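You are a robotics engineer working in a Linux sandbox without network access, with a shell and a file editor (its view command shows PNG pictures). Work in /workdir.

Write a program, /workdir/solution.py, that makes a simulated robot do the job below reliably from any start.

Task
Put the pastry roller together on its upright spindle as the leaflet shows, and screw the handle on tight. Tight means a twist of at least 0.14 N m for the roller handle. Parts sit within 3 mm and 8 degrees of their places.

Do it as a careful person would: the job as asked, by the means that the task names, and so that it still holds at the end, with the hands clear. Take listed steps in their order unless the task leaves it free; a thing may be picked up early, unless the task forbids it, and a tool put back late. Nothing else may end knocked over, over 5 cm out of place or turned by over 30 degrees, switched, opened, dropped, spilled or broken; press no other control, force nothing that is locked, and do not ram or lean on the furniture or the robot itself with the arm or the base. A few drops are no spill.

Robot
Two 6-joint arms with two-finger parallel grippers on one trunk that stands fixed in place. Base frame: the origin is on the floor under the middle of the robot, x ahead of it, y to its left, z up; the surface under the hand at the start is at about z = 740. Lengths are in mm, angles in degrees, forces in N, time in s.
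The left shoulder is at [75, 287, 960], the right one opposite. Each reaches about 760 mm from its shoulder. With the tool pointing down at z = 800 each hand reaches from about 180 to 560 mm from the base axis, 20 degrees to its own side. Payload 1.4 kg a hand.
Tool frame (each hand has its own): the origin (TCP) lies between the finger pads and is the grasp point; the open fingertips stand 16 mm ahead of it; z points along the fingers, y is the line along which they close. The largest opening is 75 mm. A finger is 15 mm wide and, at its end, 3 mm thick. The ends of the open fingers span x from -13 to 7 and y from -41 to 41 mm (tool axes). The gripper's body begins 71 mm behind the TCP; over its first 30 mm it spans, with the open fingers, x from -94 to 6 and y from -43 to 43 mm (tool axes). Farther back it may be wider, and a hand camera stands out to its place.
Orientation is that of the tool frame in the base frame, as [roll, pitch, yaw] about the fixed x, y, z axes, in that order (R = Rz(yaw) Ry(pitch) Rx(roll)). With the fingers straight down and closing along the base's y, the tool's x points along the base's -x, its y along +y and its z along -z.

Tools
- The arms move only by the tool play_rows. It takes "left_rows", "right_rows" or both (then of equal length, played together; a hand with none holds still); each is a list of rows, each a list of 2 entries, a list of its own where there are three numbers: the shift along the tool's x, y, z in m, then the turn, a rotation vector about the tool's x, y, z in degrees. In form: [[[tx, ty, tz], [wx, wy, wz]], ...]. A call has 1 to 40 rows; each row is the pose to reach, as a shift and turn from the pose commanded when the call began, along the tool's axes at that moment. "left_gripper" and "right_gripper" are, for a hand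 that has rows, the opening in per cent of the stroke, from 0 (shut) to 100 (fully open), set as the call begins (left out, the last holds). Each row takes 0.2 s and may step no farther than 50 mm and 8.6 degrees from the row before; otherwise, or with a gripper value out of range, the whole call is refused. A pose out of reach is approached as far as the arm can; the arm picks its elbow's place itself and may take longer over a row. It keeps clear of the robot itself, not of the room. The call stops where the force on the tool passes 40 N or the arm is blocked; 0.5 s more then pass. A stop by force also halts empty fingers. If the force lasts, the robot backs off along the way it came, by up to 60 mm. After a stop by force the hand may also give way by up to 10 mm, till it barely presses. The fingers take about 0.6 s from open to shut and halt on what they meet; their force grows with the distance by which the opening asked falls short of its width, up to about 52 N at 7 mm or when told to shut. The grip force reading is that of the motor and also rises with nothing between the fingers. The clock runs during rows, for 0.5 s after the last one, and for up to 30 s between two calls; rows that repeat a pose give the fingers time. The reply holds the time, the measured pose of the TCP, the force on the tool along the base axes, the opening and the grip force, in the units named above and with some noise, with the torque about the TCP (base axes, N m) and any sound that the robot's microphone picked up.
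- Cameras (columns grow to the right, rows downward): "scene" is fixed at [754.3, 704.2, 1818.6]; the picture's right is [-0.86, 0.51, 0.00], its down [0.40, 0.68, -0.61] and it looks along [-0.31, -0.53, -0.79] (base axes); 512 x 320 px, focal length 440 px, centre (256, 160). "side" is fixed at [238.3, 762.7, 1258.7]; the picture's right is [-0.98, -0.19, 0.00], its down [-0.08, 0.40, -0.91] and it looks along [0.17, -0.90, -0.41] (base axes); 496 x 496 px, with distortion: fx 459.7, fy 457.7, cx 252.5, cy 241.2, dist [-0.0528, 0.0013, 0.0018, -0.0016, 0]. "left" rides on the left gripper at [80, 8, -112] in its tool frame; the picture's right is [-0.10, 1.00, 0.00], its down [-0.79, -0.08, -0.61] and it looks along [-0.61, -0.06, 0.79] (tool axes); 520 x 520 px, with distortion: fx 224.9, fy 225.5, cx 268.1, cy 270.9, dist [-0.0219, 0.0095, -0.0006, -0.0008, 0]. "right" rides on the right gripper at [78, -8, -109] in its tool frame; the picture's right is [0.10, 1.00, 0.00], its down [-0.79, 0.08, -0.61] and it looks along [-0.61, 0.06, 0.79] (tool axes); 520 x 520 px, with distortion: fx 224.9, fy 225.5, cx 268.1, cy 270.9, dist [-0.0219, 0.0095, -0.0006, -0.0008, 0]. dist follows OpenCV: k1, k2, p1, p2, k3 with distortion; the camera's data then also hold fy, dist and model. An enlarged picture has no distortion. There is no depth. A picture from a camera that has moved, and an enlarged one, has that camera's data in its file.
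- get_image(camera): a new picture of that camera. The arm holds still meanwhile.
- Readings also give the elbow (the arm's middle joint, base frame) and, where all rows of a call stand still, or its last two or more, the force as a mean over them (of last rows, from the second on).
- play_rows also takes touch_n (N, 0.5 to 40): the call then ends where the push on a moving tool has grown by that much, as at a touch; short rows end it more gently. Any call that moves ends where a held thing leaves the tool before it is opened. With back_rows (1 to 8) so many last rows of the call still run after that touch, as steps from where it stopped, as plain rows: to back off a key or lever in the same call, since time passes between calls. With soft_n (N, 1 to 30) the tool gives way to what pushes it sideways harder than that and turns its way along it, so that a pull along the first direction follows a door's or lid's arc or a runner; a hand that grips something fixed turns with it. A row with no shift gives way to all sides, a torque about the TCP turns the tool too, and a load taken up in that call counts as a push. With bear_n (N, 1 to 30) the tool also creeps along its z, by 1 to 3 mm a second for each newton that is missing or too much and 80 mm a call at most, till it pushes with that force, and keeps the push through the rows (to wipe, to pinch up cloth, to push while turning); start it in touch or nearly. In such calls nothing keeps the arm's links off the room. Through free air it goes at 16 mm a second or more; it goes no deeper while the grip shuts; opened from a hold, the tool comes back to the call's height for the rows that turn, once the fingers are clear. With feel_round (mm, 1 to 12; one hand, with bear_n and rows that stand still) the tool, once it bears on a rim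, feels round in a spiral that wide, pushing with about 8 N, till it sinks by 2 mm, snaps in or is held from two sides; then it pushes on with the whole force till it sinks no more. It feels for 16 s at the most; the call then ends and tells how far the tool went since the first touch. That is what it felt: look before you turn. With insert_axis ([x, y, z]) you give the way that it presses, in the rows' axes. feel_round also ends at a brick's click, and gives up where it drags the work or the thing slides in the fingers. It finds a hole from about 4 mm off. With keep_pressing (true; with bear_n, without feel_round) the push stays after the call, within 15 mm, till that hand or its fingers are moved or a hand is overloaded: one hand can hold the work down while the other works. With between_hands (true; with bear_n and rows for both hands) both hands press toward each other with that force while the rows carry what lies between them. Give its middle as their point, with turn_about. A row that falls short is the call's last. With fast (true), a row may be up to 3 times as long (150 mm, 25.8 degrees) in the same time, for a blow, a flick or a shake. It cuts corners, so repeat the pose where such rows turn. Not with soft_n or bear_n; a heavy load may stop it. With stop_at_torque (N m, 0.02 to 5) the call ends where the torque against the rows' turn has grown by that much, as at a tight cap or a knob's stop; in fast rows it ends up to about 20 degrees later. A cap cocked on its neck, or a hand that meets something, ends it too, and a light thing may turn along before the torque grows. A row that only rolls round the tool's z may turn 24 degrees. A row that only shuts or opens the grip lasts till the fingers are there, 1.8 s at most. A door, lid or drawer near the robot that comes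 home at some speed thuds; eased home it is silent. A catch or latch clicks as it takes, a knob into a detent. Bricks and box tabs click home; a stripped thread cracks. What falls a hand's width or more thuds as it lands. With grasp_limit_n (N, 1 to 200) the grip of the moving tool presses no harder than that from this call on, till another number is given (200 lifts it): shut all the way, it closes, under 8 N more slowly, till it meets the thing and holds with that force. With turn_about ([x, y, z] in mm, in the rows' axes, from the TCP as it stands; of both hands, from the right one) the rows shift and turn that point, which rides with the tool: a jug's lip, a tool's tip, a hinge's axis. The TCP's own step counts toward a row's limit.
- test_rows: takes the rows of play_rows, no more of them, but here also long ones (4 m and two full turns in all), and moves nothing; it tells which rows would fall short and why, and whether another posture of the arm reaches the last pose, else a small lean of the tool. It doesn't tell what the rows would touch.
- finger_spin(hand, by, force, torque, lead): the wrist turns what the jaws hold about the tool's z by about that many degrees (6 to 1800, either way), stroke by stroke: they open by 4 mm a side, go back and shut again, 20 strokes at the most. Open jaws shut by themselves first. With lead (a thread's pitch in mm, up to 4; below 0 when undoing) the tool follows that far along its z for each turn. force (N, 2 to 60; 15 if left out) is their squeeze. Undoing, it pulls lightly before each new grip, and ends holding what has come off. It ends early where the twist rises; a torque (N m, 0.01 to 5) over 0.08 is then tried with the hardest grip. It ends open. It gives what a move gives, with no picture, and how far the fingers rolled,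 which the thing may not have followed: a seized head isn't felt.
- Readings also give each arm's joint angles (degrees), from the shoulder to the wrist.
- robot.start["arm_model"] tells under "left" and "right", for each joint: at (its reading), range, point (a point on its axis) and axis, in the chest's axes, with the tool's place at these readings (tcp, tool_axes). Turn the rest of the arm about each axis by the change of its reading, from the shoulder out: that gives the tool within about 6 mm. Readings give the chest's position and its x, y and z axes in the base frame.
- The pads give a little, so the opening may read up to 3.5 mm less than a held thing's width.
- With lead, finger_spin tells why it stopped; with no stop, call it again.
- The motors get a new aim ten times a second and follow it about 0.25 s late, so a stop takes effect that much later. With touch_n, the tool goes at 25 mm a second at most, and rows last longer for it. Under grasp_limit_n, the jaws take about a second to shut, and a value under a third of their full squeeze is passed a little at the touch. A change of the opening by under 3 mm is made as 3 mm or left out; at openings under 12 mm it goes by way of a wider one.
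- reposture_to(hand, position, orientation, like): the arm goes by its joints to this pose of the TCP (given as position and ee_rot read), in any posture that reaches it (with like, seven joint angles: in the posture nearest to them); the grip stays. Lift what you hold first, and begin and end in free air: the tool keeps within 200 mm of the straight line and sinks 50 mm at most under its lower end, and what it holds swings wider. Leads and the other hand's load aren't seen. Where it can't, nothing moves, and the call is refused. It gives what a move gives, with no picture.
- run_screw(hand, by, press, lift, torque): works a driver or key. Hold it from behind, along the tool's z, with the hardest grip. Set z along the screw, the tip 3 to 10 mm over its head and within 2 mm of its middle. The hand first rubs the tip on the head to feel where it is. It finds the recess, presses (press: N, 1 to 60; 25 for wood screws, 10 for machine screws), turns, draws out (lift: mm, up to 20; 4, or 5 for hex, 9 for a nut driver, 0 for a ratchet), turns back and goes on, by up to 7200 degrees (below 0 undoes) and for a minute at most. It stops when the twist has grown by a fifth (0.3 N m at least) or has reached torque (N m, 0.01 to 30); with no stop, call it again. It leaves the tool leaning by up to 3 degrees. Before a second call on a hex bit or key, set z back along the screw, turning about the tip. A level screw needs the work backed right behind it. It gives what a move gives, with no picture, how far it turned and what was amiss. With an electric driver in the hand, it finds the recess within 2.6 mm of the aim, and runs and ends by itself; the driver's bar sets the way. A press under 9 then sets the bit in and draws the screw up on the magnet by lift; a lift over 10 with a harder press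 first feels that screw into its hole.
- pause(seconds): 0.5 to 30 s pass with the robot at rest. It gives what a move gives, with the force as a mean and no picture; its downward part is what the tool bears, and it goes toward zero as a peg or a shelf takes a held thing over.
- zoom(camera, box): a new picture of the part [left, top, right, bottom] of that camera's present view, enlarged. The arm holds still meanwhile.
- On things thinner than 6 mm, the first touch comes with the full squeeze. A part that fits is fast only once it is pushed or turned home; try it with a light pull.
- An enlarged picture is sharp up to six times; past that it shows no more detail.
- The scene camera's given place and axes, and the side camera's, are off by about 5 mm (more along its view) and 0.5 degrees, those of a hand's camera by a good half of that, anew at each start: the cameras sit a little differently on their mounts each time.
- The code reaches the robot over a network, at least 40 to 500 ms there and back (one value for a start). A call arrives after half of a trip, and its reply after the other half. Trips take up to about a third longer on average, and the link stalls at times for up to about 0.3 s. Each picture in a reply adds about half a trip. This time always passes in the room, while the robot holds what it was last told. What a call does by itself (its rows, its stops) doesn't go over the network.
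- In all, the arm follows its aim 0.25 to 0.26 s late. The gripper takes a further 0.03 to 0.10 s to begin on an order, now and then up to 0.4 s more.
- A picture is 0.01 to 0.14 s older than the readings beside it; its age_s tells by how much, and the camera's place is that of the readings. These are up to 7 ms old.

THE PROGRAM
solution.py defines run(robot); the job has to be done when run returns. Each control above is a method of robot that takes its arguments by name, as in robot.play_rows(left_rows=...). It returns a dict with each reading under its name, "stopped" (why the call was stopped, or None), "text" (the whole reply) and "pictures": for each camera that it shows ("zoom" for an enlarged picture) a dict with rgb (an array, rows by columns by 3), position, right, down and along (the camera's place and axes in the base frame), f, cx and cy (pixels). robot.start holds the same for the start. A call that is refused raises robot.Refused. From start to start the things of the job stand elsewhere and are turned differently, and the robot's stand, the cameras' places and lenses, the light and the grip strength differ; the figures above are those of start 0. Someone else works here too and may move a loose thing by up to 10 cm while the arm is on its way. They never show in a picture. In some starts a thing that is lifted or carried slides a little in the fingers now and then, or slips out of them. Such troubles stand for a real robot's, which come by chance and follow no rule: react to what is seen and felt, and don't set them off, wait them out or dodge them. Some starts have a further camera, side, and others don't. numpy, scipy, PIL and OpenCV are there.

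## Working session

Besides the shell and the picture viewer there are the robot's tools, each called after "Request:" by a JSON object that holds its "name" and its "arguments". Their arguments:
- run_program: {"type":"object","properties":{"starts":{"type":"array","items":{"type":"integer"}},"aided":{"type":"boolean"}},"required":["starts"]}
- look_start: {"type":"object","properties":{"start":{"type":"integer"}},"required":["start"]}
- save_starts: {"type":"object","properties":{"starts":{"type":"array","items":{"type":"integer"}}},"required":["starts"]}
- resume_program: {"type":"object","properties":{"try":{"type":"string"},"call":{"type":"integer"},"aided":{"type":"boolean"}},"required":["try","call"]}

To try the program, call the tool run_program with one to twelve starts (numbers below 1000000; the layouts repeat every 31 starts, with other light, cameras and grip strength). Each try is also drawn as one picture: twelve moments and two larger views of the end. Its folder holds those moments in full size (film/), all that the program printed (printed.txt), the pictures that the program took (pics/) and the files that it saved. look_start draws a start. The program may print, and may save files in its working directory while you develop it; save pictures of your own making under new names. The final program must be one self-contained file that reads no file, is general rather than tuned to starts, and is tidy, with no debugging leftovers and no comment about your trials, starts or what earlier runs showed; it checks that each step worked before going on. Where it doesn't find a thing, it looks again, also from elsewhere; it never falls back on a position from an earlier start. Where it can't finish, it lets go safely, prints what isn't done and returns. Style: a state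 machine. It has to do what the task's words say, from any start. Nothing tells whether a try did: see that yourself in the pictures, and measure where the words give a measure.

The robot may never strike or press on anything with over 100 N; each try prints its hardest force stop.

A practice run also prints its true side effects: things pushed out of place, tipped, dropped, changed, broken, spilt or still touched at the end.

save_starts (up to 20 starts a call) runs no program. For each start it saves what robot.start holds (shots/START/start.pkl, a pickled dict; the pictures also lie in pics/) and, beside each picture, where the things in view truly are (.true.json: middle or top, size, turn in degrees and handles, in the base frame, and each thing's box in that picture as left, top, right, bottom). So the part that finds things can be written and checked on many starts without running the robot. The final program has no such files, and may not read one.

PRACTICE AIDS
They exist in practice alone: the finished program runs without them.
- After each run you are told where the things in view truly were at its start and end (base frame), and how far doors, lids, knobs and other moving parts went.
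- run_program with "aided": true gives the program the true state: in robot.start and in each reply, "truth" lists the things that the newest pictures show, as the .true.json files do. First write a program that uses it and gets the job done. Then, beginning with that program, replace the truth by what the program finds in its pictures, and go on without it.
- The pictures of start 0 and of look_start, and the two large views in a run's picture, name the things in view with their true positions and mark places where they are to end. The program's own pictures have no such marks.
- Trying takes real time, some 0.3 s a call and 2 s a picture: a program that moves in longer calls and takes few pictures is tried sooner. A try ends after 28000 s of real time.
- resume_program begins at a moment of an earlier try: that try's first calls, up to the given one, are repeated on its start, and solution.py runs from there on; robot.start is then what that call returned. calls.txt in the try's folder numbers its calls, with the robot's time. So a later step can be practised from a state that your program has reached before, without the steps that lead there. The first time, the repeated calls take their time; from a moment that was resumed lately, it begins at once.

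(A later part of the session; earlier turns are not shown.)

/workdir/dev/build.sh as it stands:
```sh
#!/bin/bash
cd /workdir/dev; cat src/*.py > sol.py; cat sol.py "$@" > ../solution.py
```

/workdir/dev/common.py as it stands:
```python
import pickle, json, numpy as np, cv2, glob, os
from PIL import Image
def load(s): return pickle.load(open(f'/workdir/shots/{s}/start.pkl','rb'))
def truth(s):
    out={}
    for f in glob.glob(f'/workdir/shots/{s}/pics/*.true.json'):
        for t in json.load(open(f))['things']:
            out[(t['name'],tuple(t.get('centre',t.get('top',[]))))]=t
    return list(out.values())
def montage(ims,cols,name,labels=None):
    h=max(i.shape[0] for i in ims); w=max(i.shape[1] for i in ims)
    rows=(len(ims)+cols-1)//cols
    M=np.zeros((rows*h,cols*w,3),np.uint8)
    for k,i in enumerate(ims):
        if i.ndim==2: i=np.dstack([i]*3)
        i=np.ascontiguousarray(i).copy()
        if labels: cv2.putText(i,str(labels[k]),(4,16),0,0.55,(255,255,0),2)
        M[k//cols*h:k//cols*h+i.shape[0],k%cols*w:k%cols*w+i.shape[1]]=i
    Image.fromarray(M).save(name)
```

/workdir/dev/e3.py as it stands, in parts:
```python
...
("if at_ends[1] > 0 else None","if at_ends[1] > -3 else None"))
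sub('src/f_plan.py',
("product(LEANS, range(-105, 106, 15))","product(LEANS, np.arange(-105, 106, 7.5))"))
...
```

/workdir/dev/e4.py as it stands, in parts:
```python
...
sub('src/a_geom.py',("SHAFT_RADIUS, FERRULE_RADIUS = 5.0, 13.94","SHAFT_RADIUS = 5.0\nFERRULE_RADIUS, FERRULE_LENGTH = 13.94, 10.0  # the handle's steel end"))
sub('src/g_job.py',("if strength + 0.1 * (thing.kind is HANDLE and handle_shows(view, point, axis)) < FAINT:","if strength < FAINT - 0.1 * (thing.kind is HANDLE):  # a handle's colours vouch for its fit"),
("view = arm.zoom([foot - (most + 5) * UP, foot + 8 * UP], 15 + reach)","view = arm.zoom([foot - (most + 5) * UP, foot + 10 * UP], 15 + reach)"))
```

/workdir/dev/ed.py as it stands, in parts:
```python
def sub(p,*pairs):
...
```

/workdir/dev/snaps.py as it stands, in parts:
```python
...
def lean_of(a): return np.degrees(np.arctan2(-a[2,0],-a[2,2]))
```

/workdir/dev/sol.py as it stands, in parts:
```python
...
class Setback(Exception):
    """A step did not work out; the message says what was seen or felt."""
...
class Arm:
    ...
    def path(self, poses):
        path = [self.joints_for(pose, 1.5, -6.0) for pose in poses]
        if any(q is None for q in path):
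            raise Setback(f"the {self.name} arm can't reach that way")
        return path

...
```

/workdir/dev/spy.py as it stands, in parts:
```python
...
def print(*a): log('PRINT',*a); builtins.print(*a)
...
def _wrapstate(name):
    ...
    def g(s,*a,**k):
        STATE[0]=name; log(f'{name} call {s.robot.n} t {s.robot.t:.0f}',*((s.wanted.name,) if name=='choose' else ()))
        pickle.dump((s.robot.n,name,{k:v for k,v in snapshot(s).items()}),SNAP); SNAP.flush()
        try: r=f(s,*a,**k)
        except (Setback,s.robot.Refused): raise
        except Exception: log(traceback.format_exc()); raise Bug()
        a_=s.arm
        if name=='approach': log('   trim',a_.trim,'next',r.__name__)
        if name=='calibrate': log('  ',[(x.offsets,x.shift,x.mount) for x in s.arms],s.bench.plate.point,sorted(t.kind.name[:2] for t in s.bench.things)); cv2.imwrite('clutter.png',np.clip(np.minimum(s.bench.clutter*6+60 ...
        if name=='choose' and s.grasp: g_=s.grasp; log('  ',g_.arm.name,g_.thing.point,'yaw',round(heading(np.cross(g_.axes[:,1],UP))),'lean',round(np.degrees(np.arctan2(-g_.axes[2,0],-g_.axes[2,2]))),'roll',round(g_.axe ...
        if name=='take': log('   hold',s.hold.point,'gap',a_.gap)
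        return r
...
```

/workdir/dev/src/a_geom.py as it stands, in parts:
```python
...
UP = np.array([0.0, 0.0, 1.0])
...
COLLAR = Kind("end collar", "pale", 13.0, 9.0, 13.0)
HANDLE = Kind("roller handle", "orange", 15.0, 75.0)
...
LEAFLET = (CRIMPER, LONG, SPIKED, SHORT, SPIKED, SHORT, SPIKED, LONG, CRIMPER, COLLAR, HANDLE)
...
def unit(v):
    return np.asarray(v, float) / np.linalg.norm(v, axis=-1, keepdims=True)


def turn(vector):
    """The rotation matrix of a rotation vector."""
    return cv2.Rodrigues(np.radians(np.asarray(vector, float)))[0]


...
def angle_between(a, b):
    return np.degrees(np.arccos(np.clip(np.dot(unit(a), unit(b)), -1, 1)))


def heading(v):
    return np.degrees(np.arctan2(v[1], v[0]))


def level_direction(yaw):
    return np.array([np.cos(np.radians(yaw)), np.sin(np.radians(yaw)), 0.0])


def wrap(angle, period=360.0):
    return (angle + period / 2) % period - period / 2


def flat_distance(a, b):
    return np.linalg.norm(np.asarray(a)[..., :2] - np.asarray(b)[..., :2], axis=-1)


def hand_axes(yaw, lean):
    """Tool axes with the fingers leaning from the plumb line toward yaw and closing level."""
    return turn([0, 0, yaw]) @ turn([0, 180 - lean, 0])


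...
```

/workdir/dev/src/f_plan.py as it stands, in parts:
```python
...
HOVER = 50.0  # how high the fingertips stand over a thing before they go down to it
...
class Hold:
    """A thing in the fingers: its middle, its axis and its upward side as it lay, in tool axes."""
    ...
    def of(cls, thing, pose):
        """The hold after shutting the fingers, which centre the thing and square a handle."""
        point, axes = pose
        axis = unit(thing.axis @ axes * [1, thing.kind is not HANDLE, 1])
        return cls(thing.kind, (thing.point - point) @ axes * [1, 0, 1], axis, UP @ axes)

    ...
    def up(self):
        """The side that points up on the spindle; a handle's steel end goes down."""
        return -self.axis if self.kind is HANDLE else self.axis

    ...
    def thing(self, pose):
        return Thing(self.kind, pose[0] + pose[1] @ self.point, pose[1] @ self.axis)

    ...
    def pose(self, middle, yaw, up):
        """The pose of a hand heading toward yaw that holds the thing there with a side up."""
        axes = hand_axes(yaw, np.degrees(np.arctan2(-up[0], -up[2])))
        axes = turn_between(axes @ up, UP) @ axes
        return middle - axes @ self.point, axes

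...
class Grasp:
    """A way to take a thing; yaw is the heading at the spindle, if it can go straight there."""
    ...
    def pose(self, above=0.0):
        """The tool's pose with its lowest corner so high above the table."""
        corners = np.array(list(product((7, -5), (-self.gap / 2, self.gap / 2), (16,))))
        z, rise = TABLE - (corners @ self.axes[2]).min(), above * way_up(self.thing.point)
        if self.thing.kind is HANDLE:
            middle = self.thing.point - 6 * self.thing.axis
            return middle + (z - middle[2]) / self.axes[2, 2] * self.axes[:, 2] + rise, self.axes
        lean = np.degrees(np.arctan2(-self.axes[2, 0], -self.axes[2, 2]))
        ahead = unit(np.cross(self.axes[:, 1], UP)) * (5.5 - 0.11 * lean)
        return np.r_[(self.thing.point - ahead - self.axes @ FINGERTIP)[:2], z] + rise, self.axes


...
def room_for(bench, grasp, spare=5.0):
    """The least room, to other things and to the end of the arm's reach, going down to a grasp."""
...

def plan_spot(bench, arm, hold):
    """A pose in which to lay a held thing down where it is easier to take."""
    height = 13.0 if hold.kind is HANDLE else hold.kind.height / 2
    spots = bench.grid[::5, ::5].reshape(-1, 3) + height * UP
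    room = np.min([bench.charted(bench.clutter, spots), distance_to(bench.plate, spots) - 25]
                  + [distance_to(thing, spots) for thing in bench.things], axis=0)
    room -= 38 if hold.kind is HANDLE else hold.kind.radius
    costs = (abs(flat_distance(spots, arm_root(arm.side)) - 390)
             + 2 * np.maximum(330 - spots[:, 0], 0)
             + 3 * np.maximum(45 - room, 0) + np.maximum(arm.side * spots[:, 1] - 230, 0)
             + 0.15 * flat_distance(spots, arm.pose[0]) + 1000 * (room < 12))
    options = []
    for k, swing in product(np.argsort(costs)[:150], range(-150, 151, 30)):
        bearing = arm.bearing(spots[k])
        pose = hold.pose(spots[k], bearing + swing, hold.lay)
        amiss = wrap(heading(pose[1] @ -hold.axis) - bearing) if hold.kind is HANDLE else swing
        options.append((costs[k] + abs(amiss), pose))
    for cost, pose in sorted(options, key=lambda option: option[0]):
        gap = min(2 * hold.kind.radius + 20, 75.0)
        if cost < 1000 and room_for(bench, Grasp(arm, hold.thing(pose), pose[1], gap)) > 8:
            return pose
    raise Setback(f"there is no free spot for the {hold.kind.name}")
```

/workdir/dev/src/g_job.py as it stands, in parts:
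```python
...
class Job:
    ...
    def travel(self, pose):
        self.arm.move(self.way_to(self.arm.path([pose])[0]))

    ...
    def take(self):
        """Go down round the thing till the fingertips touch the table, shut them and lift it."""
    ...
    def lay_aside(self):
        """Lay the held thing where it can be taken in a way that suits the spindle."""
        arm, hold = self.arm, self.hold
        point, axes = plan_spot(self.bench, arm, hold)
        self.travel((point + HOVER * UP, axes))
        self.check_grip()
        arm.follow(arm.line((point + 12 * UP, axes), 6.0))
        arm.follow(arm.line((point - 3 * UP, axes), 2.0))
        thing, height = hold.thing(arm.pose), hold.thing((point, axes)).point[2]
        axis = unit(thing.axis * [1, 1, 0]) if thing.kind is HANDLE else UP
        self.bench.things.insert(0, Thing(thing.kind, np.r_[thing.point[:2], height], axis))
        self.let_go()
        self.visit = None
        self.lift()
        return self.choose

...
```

```bash
cd /workdir/dev; cat src/c_arm.py; cat src/e_room.py
```

```text
# ---------------------------------------------------------------- the arms

# A joint's aim less its reading, while the joint turns back and while it turns forth.
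TRAILING = np.array([[-0.36, -1.9, -1.1, -1.25, -1.1, -0.75], [0.3, 1.3, 1.05, 1.05, 1.1, 0.75]])
MIDWAY = np.array([5.0, 45.0, 80.0, 55.0, 90.0, 5.0])  # a posture in the middle of the arm's reach


class Setback(Exception):
    """A step did not work out; the message says what was seen or felt."""


def rows_for(start, poses):
    """Rows for as many poses as one call takes, which must stay well within half a turn."""
    point, axes = start
    rows = ([((p - point) @ axes / 1000).tolist(), turn_vector(axes.T @ r).tolist()]
            for p, r in poses[:40])
    return list(takewhile(lambda row: np.linalg.norm(row[1]) < 150, rows))


class Arm:
    """An arm with its calibration, and moves that allow for the friction in its joints."""

    def __init__(self, robot, name):
        self.robot, self.name, self.side = robot, name, 1 if name == "left" else -1
        self.offsets = np.zeros(6)  # zero errors of the joints
        self.shift = np.zeros(3)    # from the arm's given place to its true one
        self.trim = np.zeros(3)     # what adds to that shift near the thing that is being taken
        self.mount = np.zeros(3)    # from the camera's given place to its true one, tool axes
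        self.lag, self.forth = TRAILING.copy(), np.zeros(6, int)
        self.lens = self.wood = self.partner = None
        self.tip = None             # where this arm has seen the spindle's tip
        self.restart(robot.start)

    def note(self, reply):
        axes = Rotation.from_euler("xyz", reply[self.name + "_ee_rot"], degrees=True).as_matrix()
        self.read = np.array(reply[self.name + "_position"], float), axes
        self.q = inverse(self.side, self.read)[0]
        self.gap = reply[self.name + "_finger_gap"]
        self.twist = reply[self.name + "_ft_torque"][2]
        self.reply = reply

    def restart(self, reply, known=False):
        """Take the measured pose for the commanded one, as the robot does after a stop."""
        self.note(reply)
        self.aim, self.aim_known = self.read, known

    def set_errors(self, errors):
        """Calibrate by the joints' zero errors and the TCP's error in the middle of its reach."""
        self.offsets = errors[:6]
        self.shift = (errors[6:] + forward(self.side, MIDWAY)[0]
                      - forward(self.side, MIDWAY + self.offsets)[0])

    def pose_at(self, q):
        point, axes = forward(self.side, q + self.offsets)
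        return point + self.shift + self.trim, axes

    @property
    def pose(self):
        return self.pose_at(self.q)

    def reconcile(self, thing, seen):
        """Share a miss out between the arm's trim and a thing's place, whose height is known."""
        share = (thing.point - seen) * [0.6, 0.6, 1]
        self.trim, thing.point = self.trim + share, seen + share

    def bearing(self, point):
        return heading(point - arm_root(self.side))

    def posture(self, pose):
        """The joint readings that truly put the tool at a pose, and the arm's slack there."""
        q, stretch = inverse(self.side, (pose[0] - self.shift - self.trim, pose[1]), 1.0)
        return q - self.offsets, stretch

    def joints_for(self, pose, spare=3.0, slack=2.0):
        """The posture for a pose, if it leaves the joints spare degrees and the arm some slack."""
        q, stretch = self.posture(pose)
        inside = np.all(q > RANGES[:, 0] + spare) and np.all(q < RANGES[:, 1] - spare)
        return q if inside and stretch > slack else None

    def line(self, goal, step, start=None):
        """The joint path along the straight way to a pose."""
        return self.path(between(start or self.pose, goal, step, max(step / 4, 1.0)))

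    def path(self, poses):
        path = [self.joints_for(pose, 1.5, -6.0) for pose in poses]
        if any(q is None for q in path):
            raise Setback(f"the {self.name} arm can't reach that way")
        return path

    def play(self, aims, **options):
        """Command a run of poses, and say whether all were played."""
        steps = [step for a, b in zip([self.aim] + aims, aims) for step in between(a, b, 45.0, 8.0)]
        while steps:
            rows = rows_for(self.aim, steps)
            order = {self.name + "_rows": rows}
            moving = np.abs(rows).max() > 1e-6
            if moving and self.aim_known and "fall short" in self.robot.test_rows(**order)["text"]:
                self.aim_known = False
                raise Setback(f"the {self.name} arm would fall short of a pose")
            reply = self.robot.play_rows(**order, **options)
            self.note(reply)
            self.aim, steps = steps[len(rows) - 1], steps[len(rows):]
            # A row that falls short ends the call too, but only the reply's text says so.
            if (reply["stopped"] or "out of reach" in reply["text"]
                    or np.linalg.norm(self.aim[0] - self.read[0]) > 45):
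                self.restart(reply, "now the measured one" in (reply["stopped"] or ""))
                self.partner.restart(reply)
                return False
        return True

    def aim_for(self, q):
        """The pose to command for joint aims, within their ranges and short of a straight elbow."""
        q = np.clip(q, *(RANGES + [0.5, -0.5]).T)
        return forward(self.side, np.r_[q[:2], max(q[2], ELBOW_BEND + 5), q[3:]])

    @property
    def trail(self):
        return inverse(self.side, self.aim)[0] - self.q

    def follow(self, path, free=False, **options):
        """Go along a joint path, each joint led by as much as it trails; say whether it got there.

        A move through free air also shows by how much the joints trail at present.
        """
        aims, last, onward = [], self.q, np.zeros(6)
        lag = self.trail  # a joint that stays put keeps its aim
        for q in path:
            turning = abs(q - last) > 0.02
            forth = np.where(turning, q > last, self.forth).astype(int)
            lag = np.where(turning | (not self.aim_known), self.lag[forth, range(6)], lag)
            if not aims:
                aims.append(self.aim_for(last + lag))
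            aims.append(self.aim_for(q + lag))
            onward = np.where(forth == self.forth, onward, 0) + abs(q - last)
            last, self.forth = q, forth
        done = self.play(aims + [aims[-1]] * min(len(path), 2), **options)
        if done and free and self.aim_known:
            self.lag[self.forth, range(6)] += 0.8 * np.clip(last - self.q, -1, 1) * (onward > 1.2)
        return done

    def check_aim(self):
        """In free air, give the aim up as unknown if it seems farther off than friction allows."""
        if np.abs(self.trail - np.clip(self.trail, *TRAILING)).max() > 2.8:
            self.lag, self.aim_known = TRAILING.copy(), False
            self.aim = self.aim_for(self.q + TRAILING[self.forth, range(6)])

    def move(self, path, **options):
        """Follow a path that should be free."""
        if not self.follow(path, free=True, **options):
            raise Setback(f"the {self.name} arm was held up: "
                          f"{self.reply['stopped'] or 'a pose was out of its reach'}")

    def shift_by(self, shift, step, **options):
        return self.follow(self.line((self.pose[0] + shift, self.pose[1]), step), **options)

    def sink_to(self, z, way):
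        """Go down along a line to a height, and aim on by as much as the joints stay behind."""
        path = self.line((self.pose[0] + (z - self.pose[0][2]) * way, self.pose[1]), 3.0)
        going = self.follow(path)
        for _ in range(2):
            if going and self.pose[0][2] > z + 4:
                further = np.clip(path[-1] - self.q, -0.8, 0.8)
                going = self.play([self.aim_for(self.q + self.trail + share * further)
                                   for share in (0.4, 0.7, 1, 1)])

    def nudge(self, pose, local, within):
        """Creep up on a nearby pose till a point of the tool is plumb over its place there.

        Each joint only turns on the way that it last went, in which friction has no slack.
        """
        def error(q):
            point, axes = self.pose_at(q)
            return np.r_[point - pose[0] + (axes - pose[1]) @ local,
                         turn_vector(axes @ pose[1].T)] * [1, 1, 0.2, 0.3, 0.3, 0.1]

        for _ in range(4):
            off, ways = error(self.q), np.diag(2.0 * self.forth - 1)
            slopes = np.array([error(self.q + way) - off for way in ways]).T
            steps = nnls(np.r_[slopes, 0.5 * np.eye(6)], np.r_[-off, np.zeros(6)])[0]
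            gain = np.linalg.norm((slopes @ steps)[:2])
            if np.linalg.norm(off[:2]) < within or gain < within / 2:
                break
            self.follow([self.q + steps @ ways])
        return np.linalg.norm(error(self.q)[:2])

    def reset_aim(self, q):
        """Command a posture outright, so that the aim is known again."""
        aim = forward(self.side, q)
        self.robot.reposture_to(
            hand=self.name, position=aim[0].tolist(),
            like=list(self.reply[self.name + "_joint angles"]),
            orientation=Rotation.from_matrix(aim[1]).as_euler("xyz", degrees=True).tolist())
        self.note(self.robot.pause(seconds=0.8))
        self.aim, self.aim_known = aim, True

    def grip(self, gap, **options):
        """Set the fingers to an opening, with the arm at rest."""
        opening = {self.name + "_gripper": float(np.clip(gap / 0.75, 0, 100))}
        for _ in range(2):
            if self.play([self.aim] * 6, **opening, **options):
                break

    def look(self):
        """A wide picture from the hand's camera."""
        view = View(self.robot.get_image(camera=self.name)["pictures"][self.name], self, self.wood)
        self.lens = copy(view)
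        return view

    def zoom(self, points, margin):
        """An enlarged picture that shows some points with a margin round them."""
        self.lens.ride(self.q)
        pixels = self.lens.pixels(points)
        depth = ((np.array(points) - self.lens.origin) @ self.lens.axes[:, 2]).min()
        margin *= self.lens.focal[0] / depth
        half = np.clip(np.ptp(pixels, axis=0).max() / 2 + margin, 44, 255)
        middle = np.clip((pixels.min(axis=0) + pixels.max(axis=0)) / 2, half, self.lens.size - half)
        reply = self.robot.zoom(camera=self.name, box=np.r_[middle - half, middle + half].tolist())
        return View(reply["pictures"]["zoom"], self, self.wood)


# ---------------------------------------------------------------- room to move

FINGER = ((16, -5, 3), (8, -12, 4.5), (-2, -22, 6.5), (-12, -30, 9), (-25, -42, 14),
          (-39, -54, 20), (-52, -82, 25))  # sections: z, farthest x, thickness
NO_BALLS = np.zeros((0, 4))
PARKED = np.array([-4.0, -28.0, 100.0, 78.0, 90.0, 0.0])
PLATFORM_FRONT, PLATFORM_LOW, PLATFORM_TOP = 162.0, 790.0, 865.0  # the slab on which the arms stand


@lru_cache(maxsize=None)
def hand_balls(side, gap):
    """Balls (x, y, z, radius) in the tool frame that cover the hand."""
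    balls = [(x, way * (gap / 2 + out), z, 0 if z > -20 else 4)
             for z, far, thickness in FINGER for x in np.linspace(7, far, 3 + (far < -50) * 2)
             for way in (1, -1) for out in (0, thickness)]
    balls += [(x, y, -75, 16) for x in np.linspace(-82, -7, 5) for y in np.linspace(-32, 32, 4)]
    balls += [(-44, 0, z, 34) for z in range(-100, -201, -25)]
    balls += [(x, 5 * side, -121, 8) for x in range(0, 80, 15)]  # the camera's stalk
    balls += [(87 + 0.79 * a + 0.61 * b, 7 * side + y, -121 + 0.61 * a - 0.79 * b, 6)
              for a, b, y in product((-7, 7), repeat=3)]
    return np.array(balls)


def placed(balls, pose):
    return np.c_[pose[0] + balls[:, :3] @ pose[1].T, balls[:, 3]]


def arm_balls(arm, q, gap, load=NO_BALLS):
    """Balls in the base frame that cover an arm, its hand and the balls of its load."""
    balls = placed(np.r_[hand_balls(arm.side, round(gap)), load], arm.pose_at(q))
    shoulder, elbow, wrist, cuff = arm_chain(arm.side, q + arm.offsets)[0] + arm.shift
    outward = unit(np.cross(cuff - wrist, level_direction(-arm.side * q[0] + 90)))
    links = np.r_[np.linspace(shoulder, elbow, 4), np.linspace(elbow, wrist, 8),
                  np.linspace(wrist, cuff, 3), [cuff + 55 * outward]]
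    return np.r_[balls, np.c_[links, np.full(len(links), 38.0)]]


def off_platform(balls):
    """The least gap from balls to the robot's own platform."""
    x, _, z, radii = balls.T
    gaps = np.hypot(np.maximum(x - PLATFORM_FRONT, 0), z - np.clip(z, PLATFORM_LOW, PLATFORM_TOP))
    return (gaps - radii).min()


def off_robot(arm, q, gap, balls):
    """The gap to the platform from an arm's balls, and from where the robot reads its hand."""
    as_read = placed(hand_balls(arm.side, round(gap)), forward(arm.side, q))
    return off_platform(np.r_[balls, as_read])


def way_up(point):
    """The shift for each mm of rise from a point on the table, which slants off the platform."""
    return UP + [np.clip((PLATFORM_FRONT + 50 - point[0]) / 40, 0, 1), 0, 0]


def apart(balls, others):
    """The least gap between the larger balls of two sets."""
    a, b = balls[balls[:, 3] > 5], others[others[:, 3] > 5]
    return (np.linalg.norm(a[:, None, :3] - b[:, :3], axis=-1) - a[:, 3:] - b[:, 3]).min()


def signed_distance(mask):
    return ndimage.distance_transform_edt(~mask) - ndimage.distance_transform_edt(mask)


class Bench:
    """What stands on the table, and how much room it leaves."""
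    CELL, CORNER, CELLS = 4.0, np.array([100.0, -700.0]), (220, 350)
    CLUTTER_HEIGHT = 45.0

    def __init__(self):
        self.plate, self.things, self.stack = None, [], []
        self.bare = np.zeros(self.CELLS, bool)
        self.clutter = self.backdrop = np.zeros(self.CELLS)
        cells = np.moveaxis(np.indices(self.CELLS), 0, -1) * self.CELL + self.CORNER
        self.grid = np.dstack([cells, np.full(self.CELLS, TABLE)])

    @property
    def top(self):
        return top_of(self.stack)

    def on_spindle(self, z):
        return np.r_[self.plate.point[:2], z]

    def with_only(self, things):
        bench = copy(self)
        bench.things = things
        return bench

    def chart(self, views):
        """Chart as clutter all that is neither bare table nor a known thing.

        Clutter well behind the spindle, such as the leaflet, is taken to rise steeply.
        """
        for view in views:
            self.bare |= view.look_up(view.mask("wood"), self.grid)
        for thing in self.things + [self.plate]:
            self.bare |= distance_to(thing, self.grid) < 22
        clutter = ndimage.binary_opening(~self.bare, np.ones((3, 3)))
        self.clutter = signed_distance(clutter) * self.CELL
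        behind = ndimage.binary_opening(clutter & (self.grid[..., 0] > self.plate.point[0] + 130),
                                        np.ones((10, 10)))
        self.backdrop = signed_distance(behind) * self.CELL

    def charted(self, chart, points):
        cells = np.round((points[..., :2] - self.CORNER) / self.CELL)
        cells = np.clip(cells, 0, np.array(self.CELLS) - 1).astype(int)
        return chart[cells[..., 0], cells[..., 1]]

    def room(self, balls, but=None):
        """The least gap from balls to the spindle, the clutter and all things but one."""
        points, height = balls[:, :3], balls[:, 2] - TABLE
        gaps = [np.maximum(self.charted(self.clutter, points), height - self.CLUTTER_HEIGHT),
                0.93 * self.charted(self.backdrop, points) + 0.37 * height]
        gaps += [distance_to(thing, points) for thing in self.things + [self.plate]
                 if thing is not but]
        aside = flat_distance(points, self.plate.point)
        gaps += [np.hypot(np.maximum(aside - radius, 0), np.maximum(points[:, 2] - z, 0)) - 4
                 for radius, z in ((26.0 if self.stack else 21.0, self.top), (SHAFT_RADIUS, TIP))]
        return (np.min(gaps, axis=0) - balls[:, 3]).min()

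    def recognise(self, view, near):
        """For the known things round a point that a close view shows, how they show there."""
        seen = [thing for thing in take_stock([view], self.plate)[1]
                if flat_distance(thing.point, near) < 170]
        moved = np.array([[min(flat_distance(a.point, b.point), 130) if a.kind is b.kind else 130
                           for b in self.things] for a in seen])
        pairs = zip(*linear_sum_assignment(moved.reshape(len(seen), len(self.things))))
        return {self.things[j]: seen[i] for i, j in pairs if moved[i, j] < 130}


def clearance(bench, arm, q, gap, other, load=NO_BALLS):
    """The room that an arm has in a posture, with the balls of the other arm given."""
    balls = arm_balls(arm, q, gap, load)
    return min(bench.room(balls), (balls[:, 2] - balls[:, 3]).min() - TABLE - 12,
               off_robot(arm, q, gap, balls) - 4, apart(balls, other) - 30)


def sweep(a, b):
    """A measure, in degrees, of how far the arm moves between postures."""
    return np.max(abs(b - a) * [1, 1, 1, 0.7, 0.6, 0.5], axis=-1)


def joint_path(stops, step=3.0):
    path = []
    for a, b in zip(stops, stops[1:]):
        count = int(np.ceil(sweep(a, b) / step + 1e-6))
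        path += [a + (b - a) * (k + 1) / count for k in range(count)]
    return path


def find_stops(start, goal, free):
    """Postures from start to goal with free ways between them, by growing a tree from each end."""
    chance = np.random.default_rng(0)
    trees = [[start]], [[goal]]
    for attempt in range(1200):
        grown_tree, other = trees if attempt % 2 else trees[::-1]
        branch = grown_tree[chance.integers(len(grown_tree))]
        if attempt:
            step = chance.normal([0, -0.8, 0, 0.2, 0, 0], [0.5, 0.8, 1, 1, 0.4, 0.4])
            q = np.clip(branch[-1] + step * chance.choice([4, 10, 20]), *(RANGES + [5, -5]).T)
            if q[0] < min(start[0], goal[0], 0) or not free(branch[-1], q):
                continue
            branch = branch + [q]
            grown_tree.append(branch)
        nearest = min(other, key=lambda stops: sweep(stops[-1], branch[-1]))
        if free(branch[-1], nearest[-1]):
            stops = branch + nearest[::-1]
            return stops if attempt % 2 else stops[::-1]
    return None


def route(arm, goal, room_at):
    """A joint path to a posture that keeps clear of everything, slower where room is scarce."""
    ends = np.array([arm.q, goal])
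    at_ends = np.array([room_at(q) for q in ends])

    def free(a, b):
        share = 0.0
        while share < 1:
            q = a + (b - a) * share
            spare = room_at(q) - min(20.0, *(at_ends - 4 + 0.6 * sweep(ends, q)))
            if spare < 0:
                return False
            share += max(spare / 14, 1.0) / max(sweep(a, b), 1.0)
        return True

    stops = find_stops(arm.q, goal, free) if at_ends[1] > -3 else None
    if stops is None:
        raise Setback(f"the {arm.name} arm finds no clear way")
    stops, path = [arm.q] + joint_path(stops, 6.0), [arm.q]
    while len(stops) > 1:  # cut the corners
        far = next(k for k in range(len(stops) - 1, 0, -1) if k == 1 or free(stops[0], stops[k]))
        path, stops = path + joint_path([stops[0], stops[far]], 3.0), stops[far:]
    pace = np.clip(np.array([room_at(q) for q in path[1:]]) / 13, 1.2, 3.5)
    time = np.r_[0, np.cumsum(sweep(np.array(path[:-1]), np.array(path[1:])) / pace)]
    rows = np.linspace(0, time[-1], int(time[-1]) + 2)[1:]
    return list(np.array([np.interp(rows, time, joint) for joint in np.array(path).T]).T)
```

```bash
cd /workdir/runs/032_start1409; ls; cat printed.txt | head -40; wc -l calls.txt; tail -30 calls.txt | cut -c1-260
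```

```text
calls.txt
film
film.png
pics
printed.txt
solution.py
Setback: the fingers did not come down round the end collar.
Setback: there is no free spot for the end collar.
Setback: there is no free spot for the end collar.
Setback: there is no free spot for the end collar.
Setback: there is no free spot for the end collar.
Setback: there is no free spot for the end collar.
Setback: there is no free spot for the end collar.
Setback: there is no free spot for the end collar.
Setback: there is no free spot for the end collar.
Setback: there is no free spot for the end collar.
Setback: there is no free spot for the end collar.
Setback: there is no free spot for the end collar.
Setback: there is no free spot for the end collar.
Setback: there is no free spot for the end collar.
Setback: there is no free spot for the end collar.
Setback: there is no free spot for the end collar.
Setback: there is no free spot for the end collar.
Setback: there is no free spot for the end collar.
Setback: there is no free spot for the end collar.
Setback: there is no free spot for the end collar.
Setback: there is no free spot for the end collar.
Setback: there is no free spot for the end collar.
Setback: there is no free spot for the end collar.
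Setback: there is no free spot for the end collar.
Setback: there is no free spot for the end collar.
While drawing clear: there is no free spot for the end collar.
Not done: the end collar is not on; the roller handle is not on; the handle is not tight.
535 calls.txt
506 684.3 s zoom
507 684.6 s test_rows
508 688.3 s play_rows
509 688.4 s test_rows
510 689.6 s play_rows
511 689.7 s test_rows
512 691.0 s play_rows
513 691.1 s test_rows
514 694.4 s play_rows
515 694.5 s test_rows
516 695.9 s play_rows
517 696.0 s test_rows
518 697.5 s play_rows
519 697.6 s zoom
520 699.7 s play_rows
521 699.8 s test_rows
522 703.1 s play_rows
523 703.6 s test_rows
524 706.4 s play_rows
525 706.9 s test_rows
526 709.4 s play_rows
527 710.0 s test_rows
528 712.0 s play_rows
529 721.7 s test_rows
530 727.8 s play_rows
531 729.8 s play_rows
532 729.9 s test_rows
533 733.9 s play_rows
534 734.1 s test_rows
535 741.8 s play_rows
```

```bash
cd /workdir/dev; cat src/a_geom.py; cat t14.py
```

```text
"""Assemble the pastry roller on its upright spindle and screw its handle tight.

The work is done by the state machine Job, at the end of this file:

    at first       calibrate
    for each part  choose > approach > take (> lay_aside > choose) > align > enter (> retry > align)
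    for a ring     thread > inspect
    for the handle engage > regrip > screw (> regrip) > finish
    on a setback   recover > survey or revisit; after too many setbacks, give_up

Lengths are in mm, angles in degrees and forces in N.  A pose is a pair (point, axes).
"""
from copy import copy
from dataclasses import dataclass, field
from functools import lru_cache, partial
from itertools import combinations, product, takewhile

import cv2
import numpy as np
from scipy import ndimage
from scipy.optimize import least_squares, linear_sum_assignment, nnls
from scipy.spatial.transform import Rotation

# ---------------------------------------------------------------- the job

TABLE = 740.0
UP = np.array([0.0, 0.0, 1.0])


@dataclass(frozen=True)
class Kind:
    """A sort of part: the colour by which it is told, its size, and its radius without teeth."""
    name: str
    colour: str
    radius: float
    height: float
    hub: float = None


CRIMPER = Kind("crimping wheel", "brass", 26.0, 12.0, 13.1)
SPIKED = Kind("spiked wheel", "pale", 26.0, 12.0, 18.1)
LONG = Kind("long spacer", "blue", 11.0, 18.0, 11.0)
SHORT = Kind("short spacer", "red", 11.0, 10.0, 11.0)
COLLAR = Kind("end collar", "pale", 13.0, 9.0, 13.0)
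HANDLE = Kind("roller handle", "orange", 15.0, 75.0)
PLATE = Kind("spindle plate", "navy", 60.0, 8.0)

# The leaflet's order on the spindle, from the bottom up.
LEAFLET = (CRIMPER, LONG, SPIKED, SHORT, SPIKED, SHORT, SPIKED, LONG, CRIMPER, COLLAR, HANDLE)

SEAT = TABLE + 83.0       # where the first wheel rests
SHOULDER = TABLE + 208.0  # where the plain shaft ends and its thread begins
TIP = TABLE + 218.0
SHAFT_RADIUS = 5.0
FERRULE_RADIUS, FERRULE_LENGTH = 13.94, 10.0  # the handle's steel end

FINGERTIP = np.array([7.0, 0.0, 16.0])  # midway between the fingers' near corners, tool axes
LENS = np.array([80.0, 0.0, -111.0])    # about where the hand's camera is


def top_of(stack):
    """The height that some parts reach on the spindle; each beds a little into the one below."""
    return SEAT + sum(kind.height - 0.08 for kind in stack)


# ---------------------------------------------------------------- geometry


def unit(v):
    return np.asarray(v, float) / np.linalg.norm(v, axis=-1, keepdims=True)


def turn(vector):
    """The rotation matrix of a rotation vector."""
    return cv2.Rodrigues(np.radians(np.asarray(vector, float)))[0]


def turn_vector(matrix):
    return Rotation.from_matrix(matrix).as_rotvec(degrees=True)


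def turn_between(a, b):
    """The least rotation that takes direction a to direction b."""
    axis = np.cross(a, b)
    size = np.linalg.norm(axis)
    return turn(axis / max(size, 1e-9) * np.degrees(np.arctan2(size, np.dot(a, b))))


def angle_between(a, b):
    return np.degrees(np.arccos(np.clip(np.dot(unit(a), unit(b)), -1, 1)))


def heading(v):
    return np.degrees(np.arctan2(v[1], v[0]))


def level_direction(yaw):
    return np.array([np.cos(np.radians(yaw)), np.sin(np.radians(yaw)), 0.0])


def wrap(angle, period=360.0):
    return (angle + period / 2) % period - period / 2


def flat_distance(a, b):
    return np.linalg.norm(np.asarray(a)[..., :2] - np.asarray(b)[..., :2], axis=-1)


def hand_axes(yaw, lean):
    """Tool axes with the fingers leaning from the plumb line toward yaw and closing level."""
    return turn([0, 0, yaw]) @ turn([0, 180 - lean, 0])


def between(a, b, step=30.0, swing=6.0):
    """Poses along the straight way from pose a to pose b, without a itself."""
    shift, spin = b[0] - a[0], turn_vector(b[1] @ a[1].T)
    n = int(max(1, np.ceil(np.linalg.norm(shift) / step), np.ceil(np.linalg.norm(spin) / swing)))
    return [(a[0] + shift * k / n, turn(spin * k / n) @ a[1]) for k in range(1, n + 1)]


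# ---------------------------------------------------------------- the arm's build

UPPER_ARM, FOREARM, WRIST_LINK = 264.0, 252.25, 74.0
SHOULDER_OUT, ELBOW_BEND = 20.0, 13.76
WRIST = np.array([-44.1, 0.0, -166.3])  # where the last two axes cross, in the tool frame
RANGES = np.array([[-148, 173], [-88, 118], [2, 175], [-88, 88], [2, 178], [-118, 118]], float)


def arm_root(side):
    """The first joint's axis at shoulder height; side is 1 for left and -1 for right."""
    return np.array([60.0, 300.0 * side, 960.0])


def arm_chain(side, q):
    """Shoulder, elbow and both wrist points, and the tool's axes, for joint angles q."""
    swing = turn([0, 0, -side * q[0]])
    slope = np.radians([90, q[1], q[1] + q[2] - ELBOW_BEND, q[1] + q[2] + q[3]])
    links = np.c_[np.sin(slope), np.zeros(4), np.cos(slope)]
    links *= np.array([SHOULDER_OUT, UPPER_ARM, FOREARM, WRIST_LINK])[:, None]
    axes = (swing @ turn([0, np.degrees(slope[3]), 0]) @ turn([side * (90 - q[4]), 0, 0])
            @ turn([0, 0, -side * q[5]]))
    return arm_root(side) + np.cumsum(links, axis=0) @ swing.T, axes


def forward(side, q):
    points, axes = arm_chain(side, q)
    return points[3] - axes @ WRIST, axes


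def inverse(side, pose, reserve=0.0):
    """Joint angles for a pose, and by how much the arm could still stretch there.

    The angles stop short of the pose if that would leave less than a reserve.
    """
    wrist = pose[0] + pose[1] @ WRIST - arm_root(side)
    swing = heading(wrist)
    axes = turn([0, 0, -swing]) @ pose[1]
    pitch = np.arctan2(axes[0, 2], axes[2, 2]) % (2 * np.pi)
    splay = -np.degrees(np.arcsin(np.clip(axes[1, 2], -1, 1)))
    roll = heading((turn([-splay, 0, 0]) @ turn([0, -np.degrees(pitch), 0]) @ axes)[:, 0])
    out = np.hypot(wrist[0], wrist[1]) - SHOULDER_OUT - WRIST_LINK * np.sin(pitch)
    rise = wrist[2] - WRIST_LINK * np.cos(pitch)
    slack = UPPER_ARM + FOREARM - np.hypot(out, rise)
    span = UPPER_ARM + FOREARM - max(slack, reserve)
    fold = np.arccos(np.clip((span ** 2 - UPPER_ARM ** 2 - FOREARM ** 2)
                             / (2 * UPPER_ARM * FOREARM), -1, 1))
    lift = np.arctan2(out, rise) - np.arctan2(FOREARM * np.sin(fold),
                                              UPPER_ARM + FOREARM * np.cos(fold))
    lift, fold, pitch = np.degrees([lift, fold, pitch])
    q = [-side * swing, lift, fold + ELBOW_BEND, pitch - lift - fold - ELBOW_BEND,
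         90 - side * splay, -side * roll]
    return np.array(q), slack


from common import *
from sol import *
import types,time
np.set_printoptions(precision=0,suppress=True,linewidth=200)
KN={k.name:k for k in (CRIMPER,SPIKED,LONG,SHORT,COLLAR,HANDLE)}
class R:
    Refused=KeyError
import sys
for s in (map(int,sys.argv[1:]) if len(sys.argv)>1 else range(31)):
    T=truth(s); sp=[t for t in T if 'spindle' in t['name']]
    if not sp:
        P=[t for c in('scene','side') for t in find_things(View(load(s)['pictures'][c])) if t.kind is PLATE]
        if not P: continue
        sp=[dict(centre=P[0].point,yaw=wrap(heading(P[0].axis)+90,180)-90)]
    rob=R(); rob.start=load(s); j=Job(rob); b=j.bench
    b.plate=Thing(PLATE,np.r_[sp[0]['centre'][:2],744.],level_direction(sp[0]['yaw']))
    b.things=[Thing(KN[t['name']],np.array(t['centre'],float),level_direction(t['yaw']+180) if 'handle' in t['name'] else UP) for t in T if t['name'] in KN]
    L=(b.grid-b.plate.point)@turn([0,0,sp[0]['yaw']+90]); b.bare=(L[...,0]>-240)&((L[...,0]<225)|(abs(L[...,1])>260))&(L[...,1]>-520)&~((L[...,1]>325)&(L[...,0]<100)&(L[...,0]>-180))
    b.chart([]); out=[]; t0=time.time(); rows=0
    for a in j.arms:
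        a.q=PARKED.copy(); a.aim_known=True; a.check_aim=lambda:None
        def mv(path,a=a,**k):
            global rows,tl; rows+=len(path); a.q=path[-1]
        a.move=mv
    _t=j.travel; tl=[]
    def trv(g):
        t=time.time(); _t(g); tl.append(time.time()-t)
    j.travel=trv
    try:
      for kind in LEAFLET:
        th=[t for t in b.things if t.kind is kind]
        if not th: out.append('?'); b.stack.append(kind); continue
        for k in range(4):
            g=plan_grasp(b,j.arms,th,[])
            if g is None:
                g=plan_grasp(b,j.arms,in_the_way(b,j.arms,th,[]),[])
                if g: g.yaw=None; out.append('nb')
            if g is None: out.append('NONE'+str(th[0].point)); break
            j.use(g.arm); a=g.arm; a.gap=g.gap; j.travel(g.pose(HOVER)); qh=a.q; j.settle(g.pose(30.0)); a.q=qh; room=room_for(b,g); j.hold=h=Hold.of(g.thing,g.pose()); b.things.remove(g.thing); a.gap=2*kind.radius
            out.append(f"{a.name[0]}{np.degrees(np.arctan2(-g.axes[2,0],-g.axes[2,2])):.0f}"+('' if room>8 else f'({room:.0f})')+('*' if g.yaw is None else ''))
            if g.yaw is not None:
                j.travel(h.standing(b.on_spindle(TIP+32),g.yaw)); j.hold=None; a.gap=g.gap
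                p=h.standing(b.on_spindle(max(b.top+4,TIP-76)),g.yaw); a.q=a.joints_for((p[0]-58*level_direction(g.yaw)+8*UP,p[1])); break
            p=plan_spot(b,a,h); j.travel((p[0]+HOVER*UP,p[1])); j.hold=None; b.things.insert(0,h.thing(p)); th=[t for t in b.things if t.kind is kind]; out.append(str(b.things[0].point[:2]))
        b.stack.append(kind)
    except Setback as e: out.append(str(e))
    print(s,*out,'rows',rows,f'{time.time()-t0:.0f}s route max {max(tl):.1f} med {np.median(tl):.2f}')
```

```bash
cd /workdir/dev; rm -rf src_v8; cp -r src src_v8
cat > /tmp/e.py <<'EOF'
import sys; sys.path.insert(0,'/workdir/dev')
from ed import sub
sub('src/a_geom.py',
('''def between(a, b, step=30.0''','''def lean_of(up):
    """The lean of a hand for which the plumb line points that way up, in tool axes."""
    return np.degrees(np.arctan2(-up[0], -up[2]))


def between(a, b, step=30.0'''))
sub('src/f_plan.py',
('hand_axes(yaw, np.degrees(np.arctan2(-up[0], -up[2])))','hand_axes(yaw, lean_of(up))'),
('''        lean = np.degrees(np.arctan2(-self.axes[2, 0], -self.axes[2, 2]))
        ahead = unit(np.cross(self.axes[:, 1], UP)) * (5.5 - 0.11 * lean)
''','''        ahead = unit(np.cross(self.axes[:, 1], UP)) * (5.5 - 0.11 * lean_of(UP @ self.axes))
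'''),
('''def plan_spot(bench, arm, hold):
    """A pose in which to lay a held thing down where it is easier to take."""
''','''def plan_spot(bench, arm, hold, failed):
    """The grasp in which to lay a held thing down where it is easier to take.

    A hand that leans so far that it would meet the table is righted by a few degrees.
    """
'''),
(('''             + 0.15 * flat_distance(spots, arm.pose[0]) + 1000 * (room < 12))''','''    raise Setback(f"there is no free spot'''),
'''             + 0.15 * flat_distance(spots, arm.pose[0]) + 1000 * (room < 12)
             + 80 * sum(flat_distance(spots, grasp.thing.point) < 50 for grasp in failed))
    options, gap = [], min(2 * hold.kind.radius + 20, 75.0)
    for k, swing, righted in product(np.argsort(costs)[:150], range(-150, 151, 30), (0, 0.1, 0.2)):
        bearing = arm.bearing(spots[k])
        pose = hold.pose(spots[k], bearing + swing, unit(hold.lay - righted * UP))
        amiss = wrap(heading(pose[1] @ -hold.axis) - bearing) if hold.kind is HANDLE else swing
        options.append((costs[k] + abs(amiss) + 800 * righted,
                        Grasp(arm, hold.thing(pose), pose[1], gap)))
    for cost, grasp in sorted(options, key=lambda option: option[0]):
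        if cost < 1000 and room_for(bench, grasp) > 8:
            return grasp
'''))
sub('src/g_job.py',
(('''        point, axes = plan_spot(self.bench, arm, hold)''','''        self.travel((point + HOVER * UP, axes))'''),
'''        self.grasp = spot = plan_spot(self.bench, arm, hold, self.failed)
        point, axes = spot.thing.point - spot.axes @ hold.point, spot.axes
'''),
('''        thing, height = hold.thing(arm.pose), hold.thing((point, axes)).point[2]
''','''        thing, height = hold.thing(arm.pose), spot.thing.point[2]
'''))
EOF
python3 /tmp/e.py && ./build.sh && python3 lint.py
sed -i 's/p=plan_spot(b,a,h); j.travel/sp_=plan_spot(b,a,h,[]); p=(sp_.thing.point-sp_.axes@h.point,sp_.axes); j.travel/' t14.py
cat > t78.py <<'EOF'
exec(open('t14.py').read().split("    _t=j.travel")[0].replace("(map(int,sys.argv[1:]) if len(sys.argv)>1 else range(31))","[14]"))
th=[t for t in b.things if t.kind is COLLAR][0]; b.things=[t for t in b.things if t.kind is HANDLE]; b.stack=list(LEAFLET[:9])
for a,yaw in zip(j.arms,(-25,25)):
  for lean,roll in((20,0),(51,0),(53,0),(53.5,0),(54,0),(56,0),(59,0),(53,2),(52,3),(55,5),(-35,0),(-39,3)):
    g=Grasp(a,th,turn(roll*level_direction(yaw))@hand_axes(yaw,lean),50); h=Hold.of(th,g.pose()); t0=time.time()
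    try:
        p=plan_spot(b,a,h,[g]); p2=plan_spot(b,a,h,[g,p]); print(a.name,lean,roll,p.thing.point,p2.thing.point,'tilt',round(angle_between(p.thing.axis,UP),1),'lean',round(lean_of(UP@p.axes),1),f'{(time.time()-t0)/2:.1f}s')
    except Setback as e: print(lean,roll,e)
EOF
python3 t78.py; grep -n "def lay_aside" -A18 src/g_job.py
```

```text
2006 lines; [(100, 0), (104, 0), (108, 0), (110, 0)]
left 20 0 [420. 140. 744.] [380.  80. 744.] tilt 0.0 lean 20.0 0.3s
left 51 0 [400.  80. 744.] [480. 120. 744.] tilt 0.0 lean 51.0 0.4s
left 53 0 [400.  80. 744.] [480. 120. 744.] tilt 0.0 lean 53.0 0.4s
left 53.5 0 [400.  80. 744.] [480. 120. 744.] tilt 0.0 lean 53.5 0.4s
left 54 0 [420. 120. 744.] [400.  60. 744.] tilt 4.4 lean 49.6 0.4s
left 56 0 [400.  80. 744.] [480. 120. 744.] tilt 4.5 lean 51.5 0.5s
left 59 0 [420. 120. 744.] [400.  60. 744.] tilt 8.8 lean 50.2 0.7s
left 53 2 [400.  80. 744.] [480. 120. 744.] tilt 0.0 lean 53.0 0.4s
left 52 3 [420. 120. 744.] [400.  60. 744.] tilt 0.0 lean 52.0 0.4s
left 55 5 [420. 120. 744.] [400.  60. 744.] tilt 4.4 lean 50.6 0.5s
left -35 0 [400. 140. 744.] [360.  80. 744.] tilt 0.0 lean -35.0 0.3s
left -39 3 [380. 120. 744.] [360.  60. 744.] tilt 0.0 lean -39.0 0.3s
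right 20 0 [380. -80. 744.] [ 400. -140.  744.] tilt 0.0 lean 20.0 0.3s
right 51 0 [380. -80. 744.] [ 460. -260.  744.] tilt 0.0 lean 51.0 0.3s
right 53 0 [380. -80. 744.] [ 460. -260.  744.] tilt 0.0 lean 53.0 0.3s
right 53.5 0 [380. -80. 744.] [ 460. -260.  744.] tilt 0.0 lean 53.5 0.3s
right 54 0 [380. -80. 744.] [ 460. -260.  744.] tilt 4.4 lean 49.6 0.4s
right 56 0 [380. -80. 744.] [ 460. -260.  744.] tilt 4.5 lean 51.5 0.4s
right 59 0 [380. -80. 744.] [ 460. -260.  744.] tilt 8.8 lean 50.2 0.6s
right 53 2 [380. -80. 744.] [ 460. -260.  744.] tilt 0.0 lean 53.0 0.3s
right 52 3 [380. -80. 744.] [ 460. -260.  744.] tilt 0.0 lean 52.0 0.3s
right 55 5 [380. -80. 744.] [ 460. -260.  744.] tilt 4.4 lean 50.6 0.4s
right -35 0 [ 400. -140.  744.] [ 400. -200.  744.] tilt 0.0 lean -35.0 0.3s
right -39 3 [ 400. -180.  744.] [ 360. -120.  744.] tilt 0.0 lean -39.0 0.3s
262:    def lay_aside(self):
263-        """Lay the held thing where it can be taken in a way that suits the spindle."""
264-        arm, hold = self.arm, self.hold
265-        self.grasp = spot = plan_spot(self.bench, arm, hold, self.failed)
266-        point, axes = spot.thing.point - spot.axes @ hold.point, spot.axes
267-        self.travel((point + HOVER * UP, axes))
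268-        self.check_grip()
269-        arm.follow(arm.line((point + 12 * UP, axes), 6.0))
270-        arm.follow(arm.line((point - 3 * UP, axes), 2.0))
271-        thing, height = hold.thing(arm.pose), spot.thing.point[2]
272-        axis = unit(thing.axis * [1, 1, 0]) if thing.kind is HANDLE else UP
273-        self.bench.things.insert(0, Thing(thing.kind, np.r_[thing.point[:2], height], axis))
274-        self.let_go()
275-        self.visit = None
276-        self.lift()
277-        return self.choose
278-
279-    # ------------------------------------------------------------ putting a part on the spindle
280-
```

```bash
cd /workdir/dev; (python3 t14.py 6 11 14 16 17 > /tmp/a.txt 2>&1 &  python3 t14.py 18 19 20 21 24 29 > /tmp/b.txt 2>&1; wait); cat /tmp/a.txt /tmp/b.txt | cut -c1-220
sed -i "s/log('   hold',s.hold.point,'gap',a_.gap)/log('   hold',s.hold.point,'gap',a_.gap,'lean',round(lean_of(s.hold.lay),1))/" spy.py; ./build.sh spy.py; python3 -c "import ast;ast.parse(open('/workdir/solution.py').read())"
```

```text
6 r25 r25 r25 r25 r25 l40 r30 r30 r25 l40 r35* [ 440. -240.] r-10 rows 691 4s route max 0.2 med 0.07
11 r30 r30 l35 r30 r30 l35 l35 l35 r35 r30 r5* [ 440. -220.] r-10 rows 645 5s route max 0.3 med 0.07
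14 r30 r30 r30 r30 r30 r35 r30 r30 r35 l53* [400.  80.] r30 r5 rows 649 5s route max 0.2 med 0.08
16 r25 r25 r25 r25 r25 r25 r25 r25 r25 r25 r0* [ 440. -260.] r-5 rows 624 4s route max 0.2 med 0.09
17 l25 r15 r25 r25 l25 l35(5) l25 l-25* [340. 100.] l25 r25 r25 r-10 rows 724 13s route max 0.5 med 0.12
18 l40 r45 l40 r45 r45 r45 l45 r45 l40 l45 l-10* [440. 200.] l-10 rows 741 7s route max 0.2 med 0.08
19 r25 r25 r25 r25 r25 r25 r-20* [ 420. -280.] r25 r25 l40 r25 l5(6) rows 647 9s route max 0.3 med 0.09
20 l40 l45 l40 r51 l40 r51 l40 l45 l40 l40 l48* [420. 180.] l-10 rows 655 13s route max 0.2 med 0.09
21 r35 r35 r35 r35 r35 r40 r35 l53 r35 r35(7) r25* [380. -80.] r-10 rows 647 7s route max 0.2 med 0.08
24 l25 r40 l25 l35 l25 l30 r40 r40 l25 l25 r5 rows 673 6s route max 0.2 med 0.11
29 l51(5) r25 l25 r25 l25 l25 r25 r25 l-30* [420. 160.] l25 nb r-10* [ 440. -220.] r-35(6)* [ 320. -180.] r25 r-10 rows 810 26s route max 0.3 med 0.09
```

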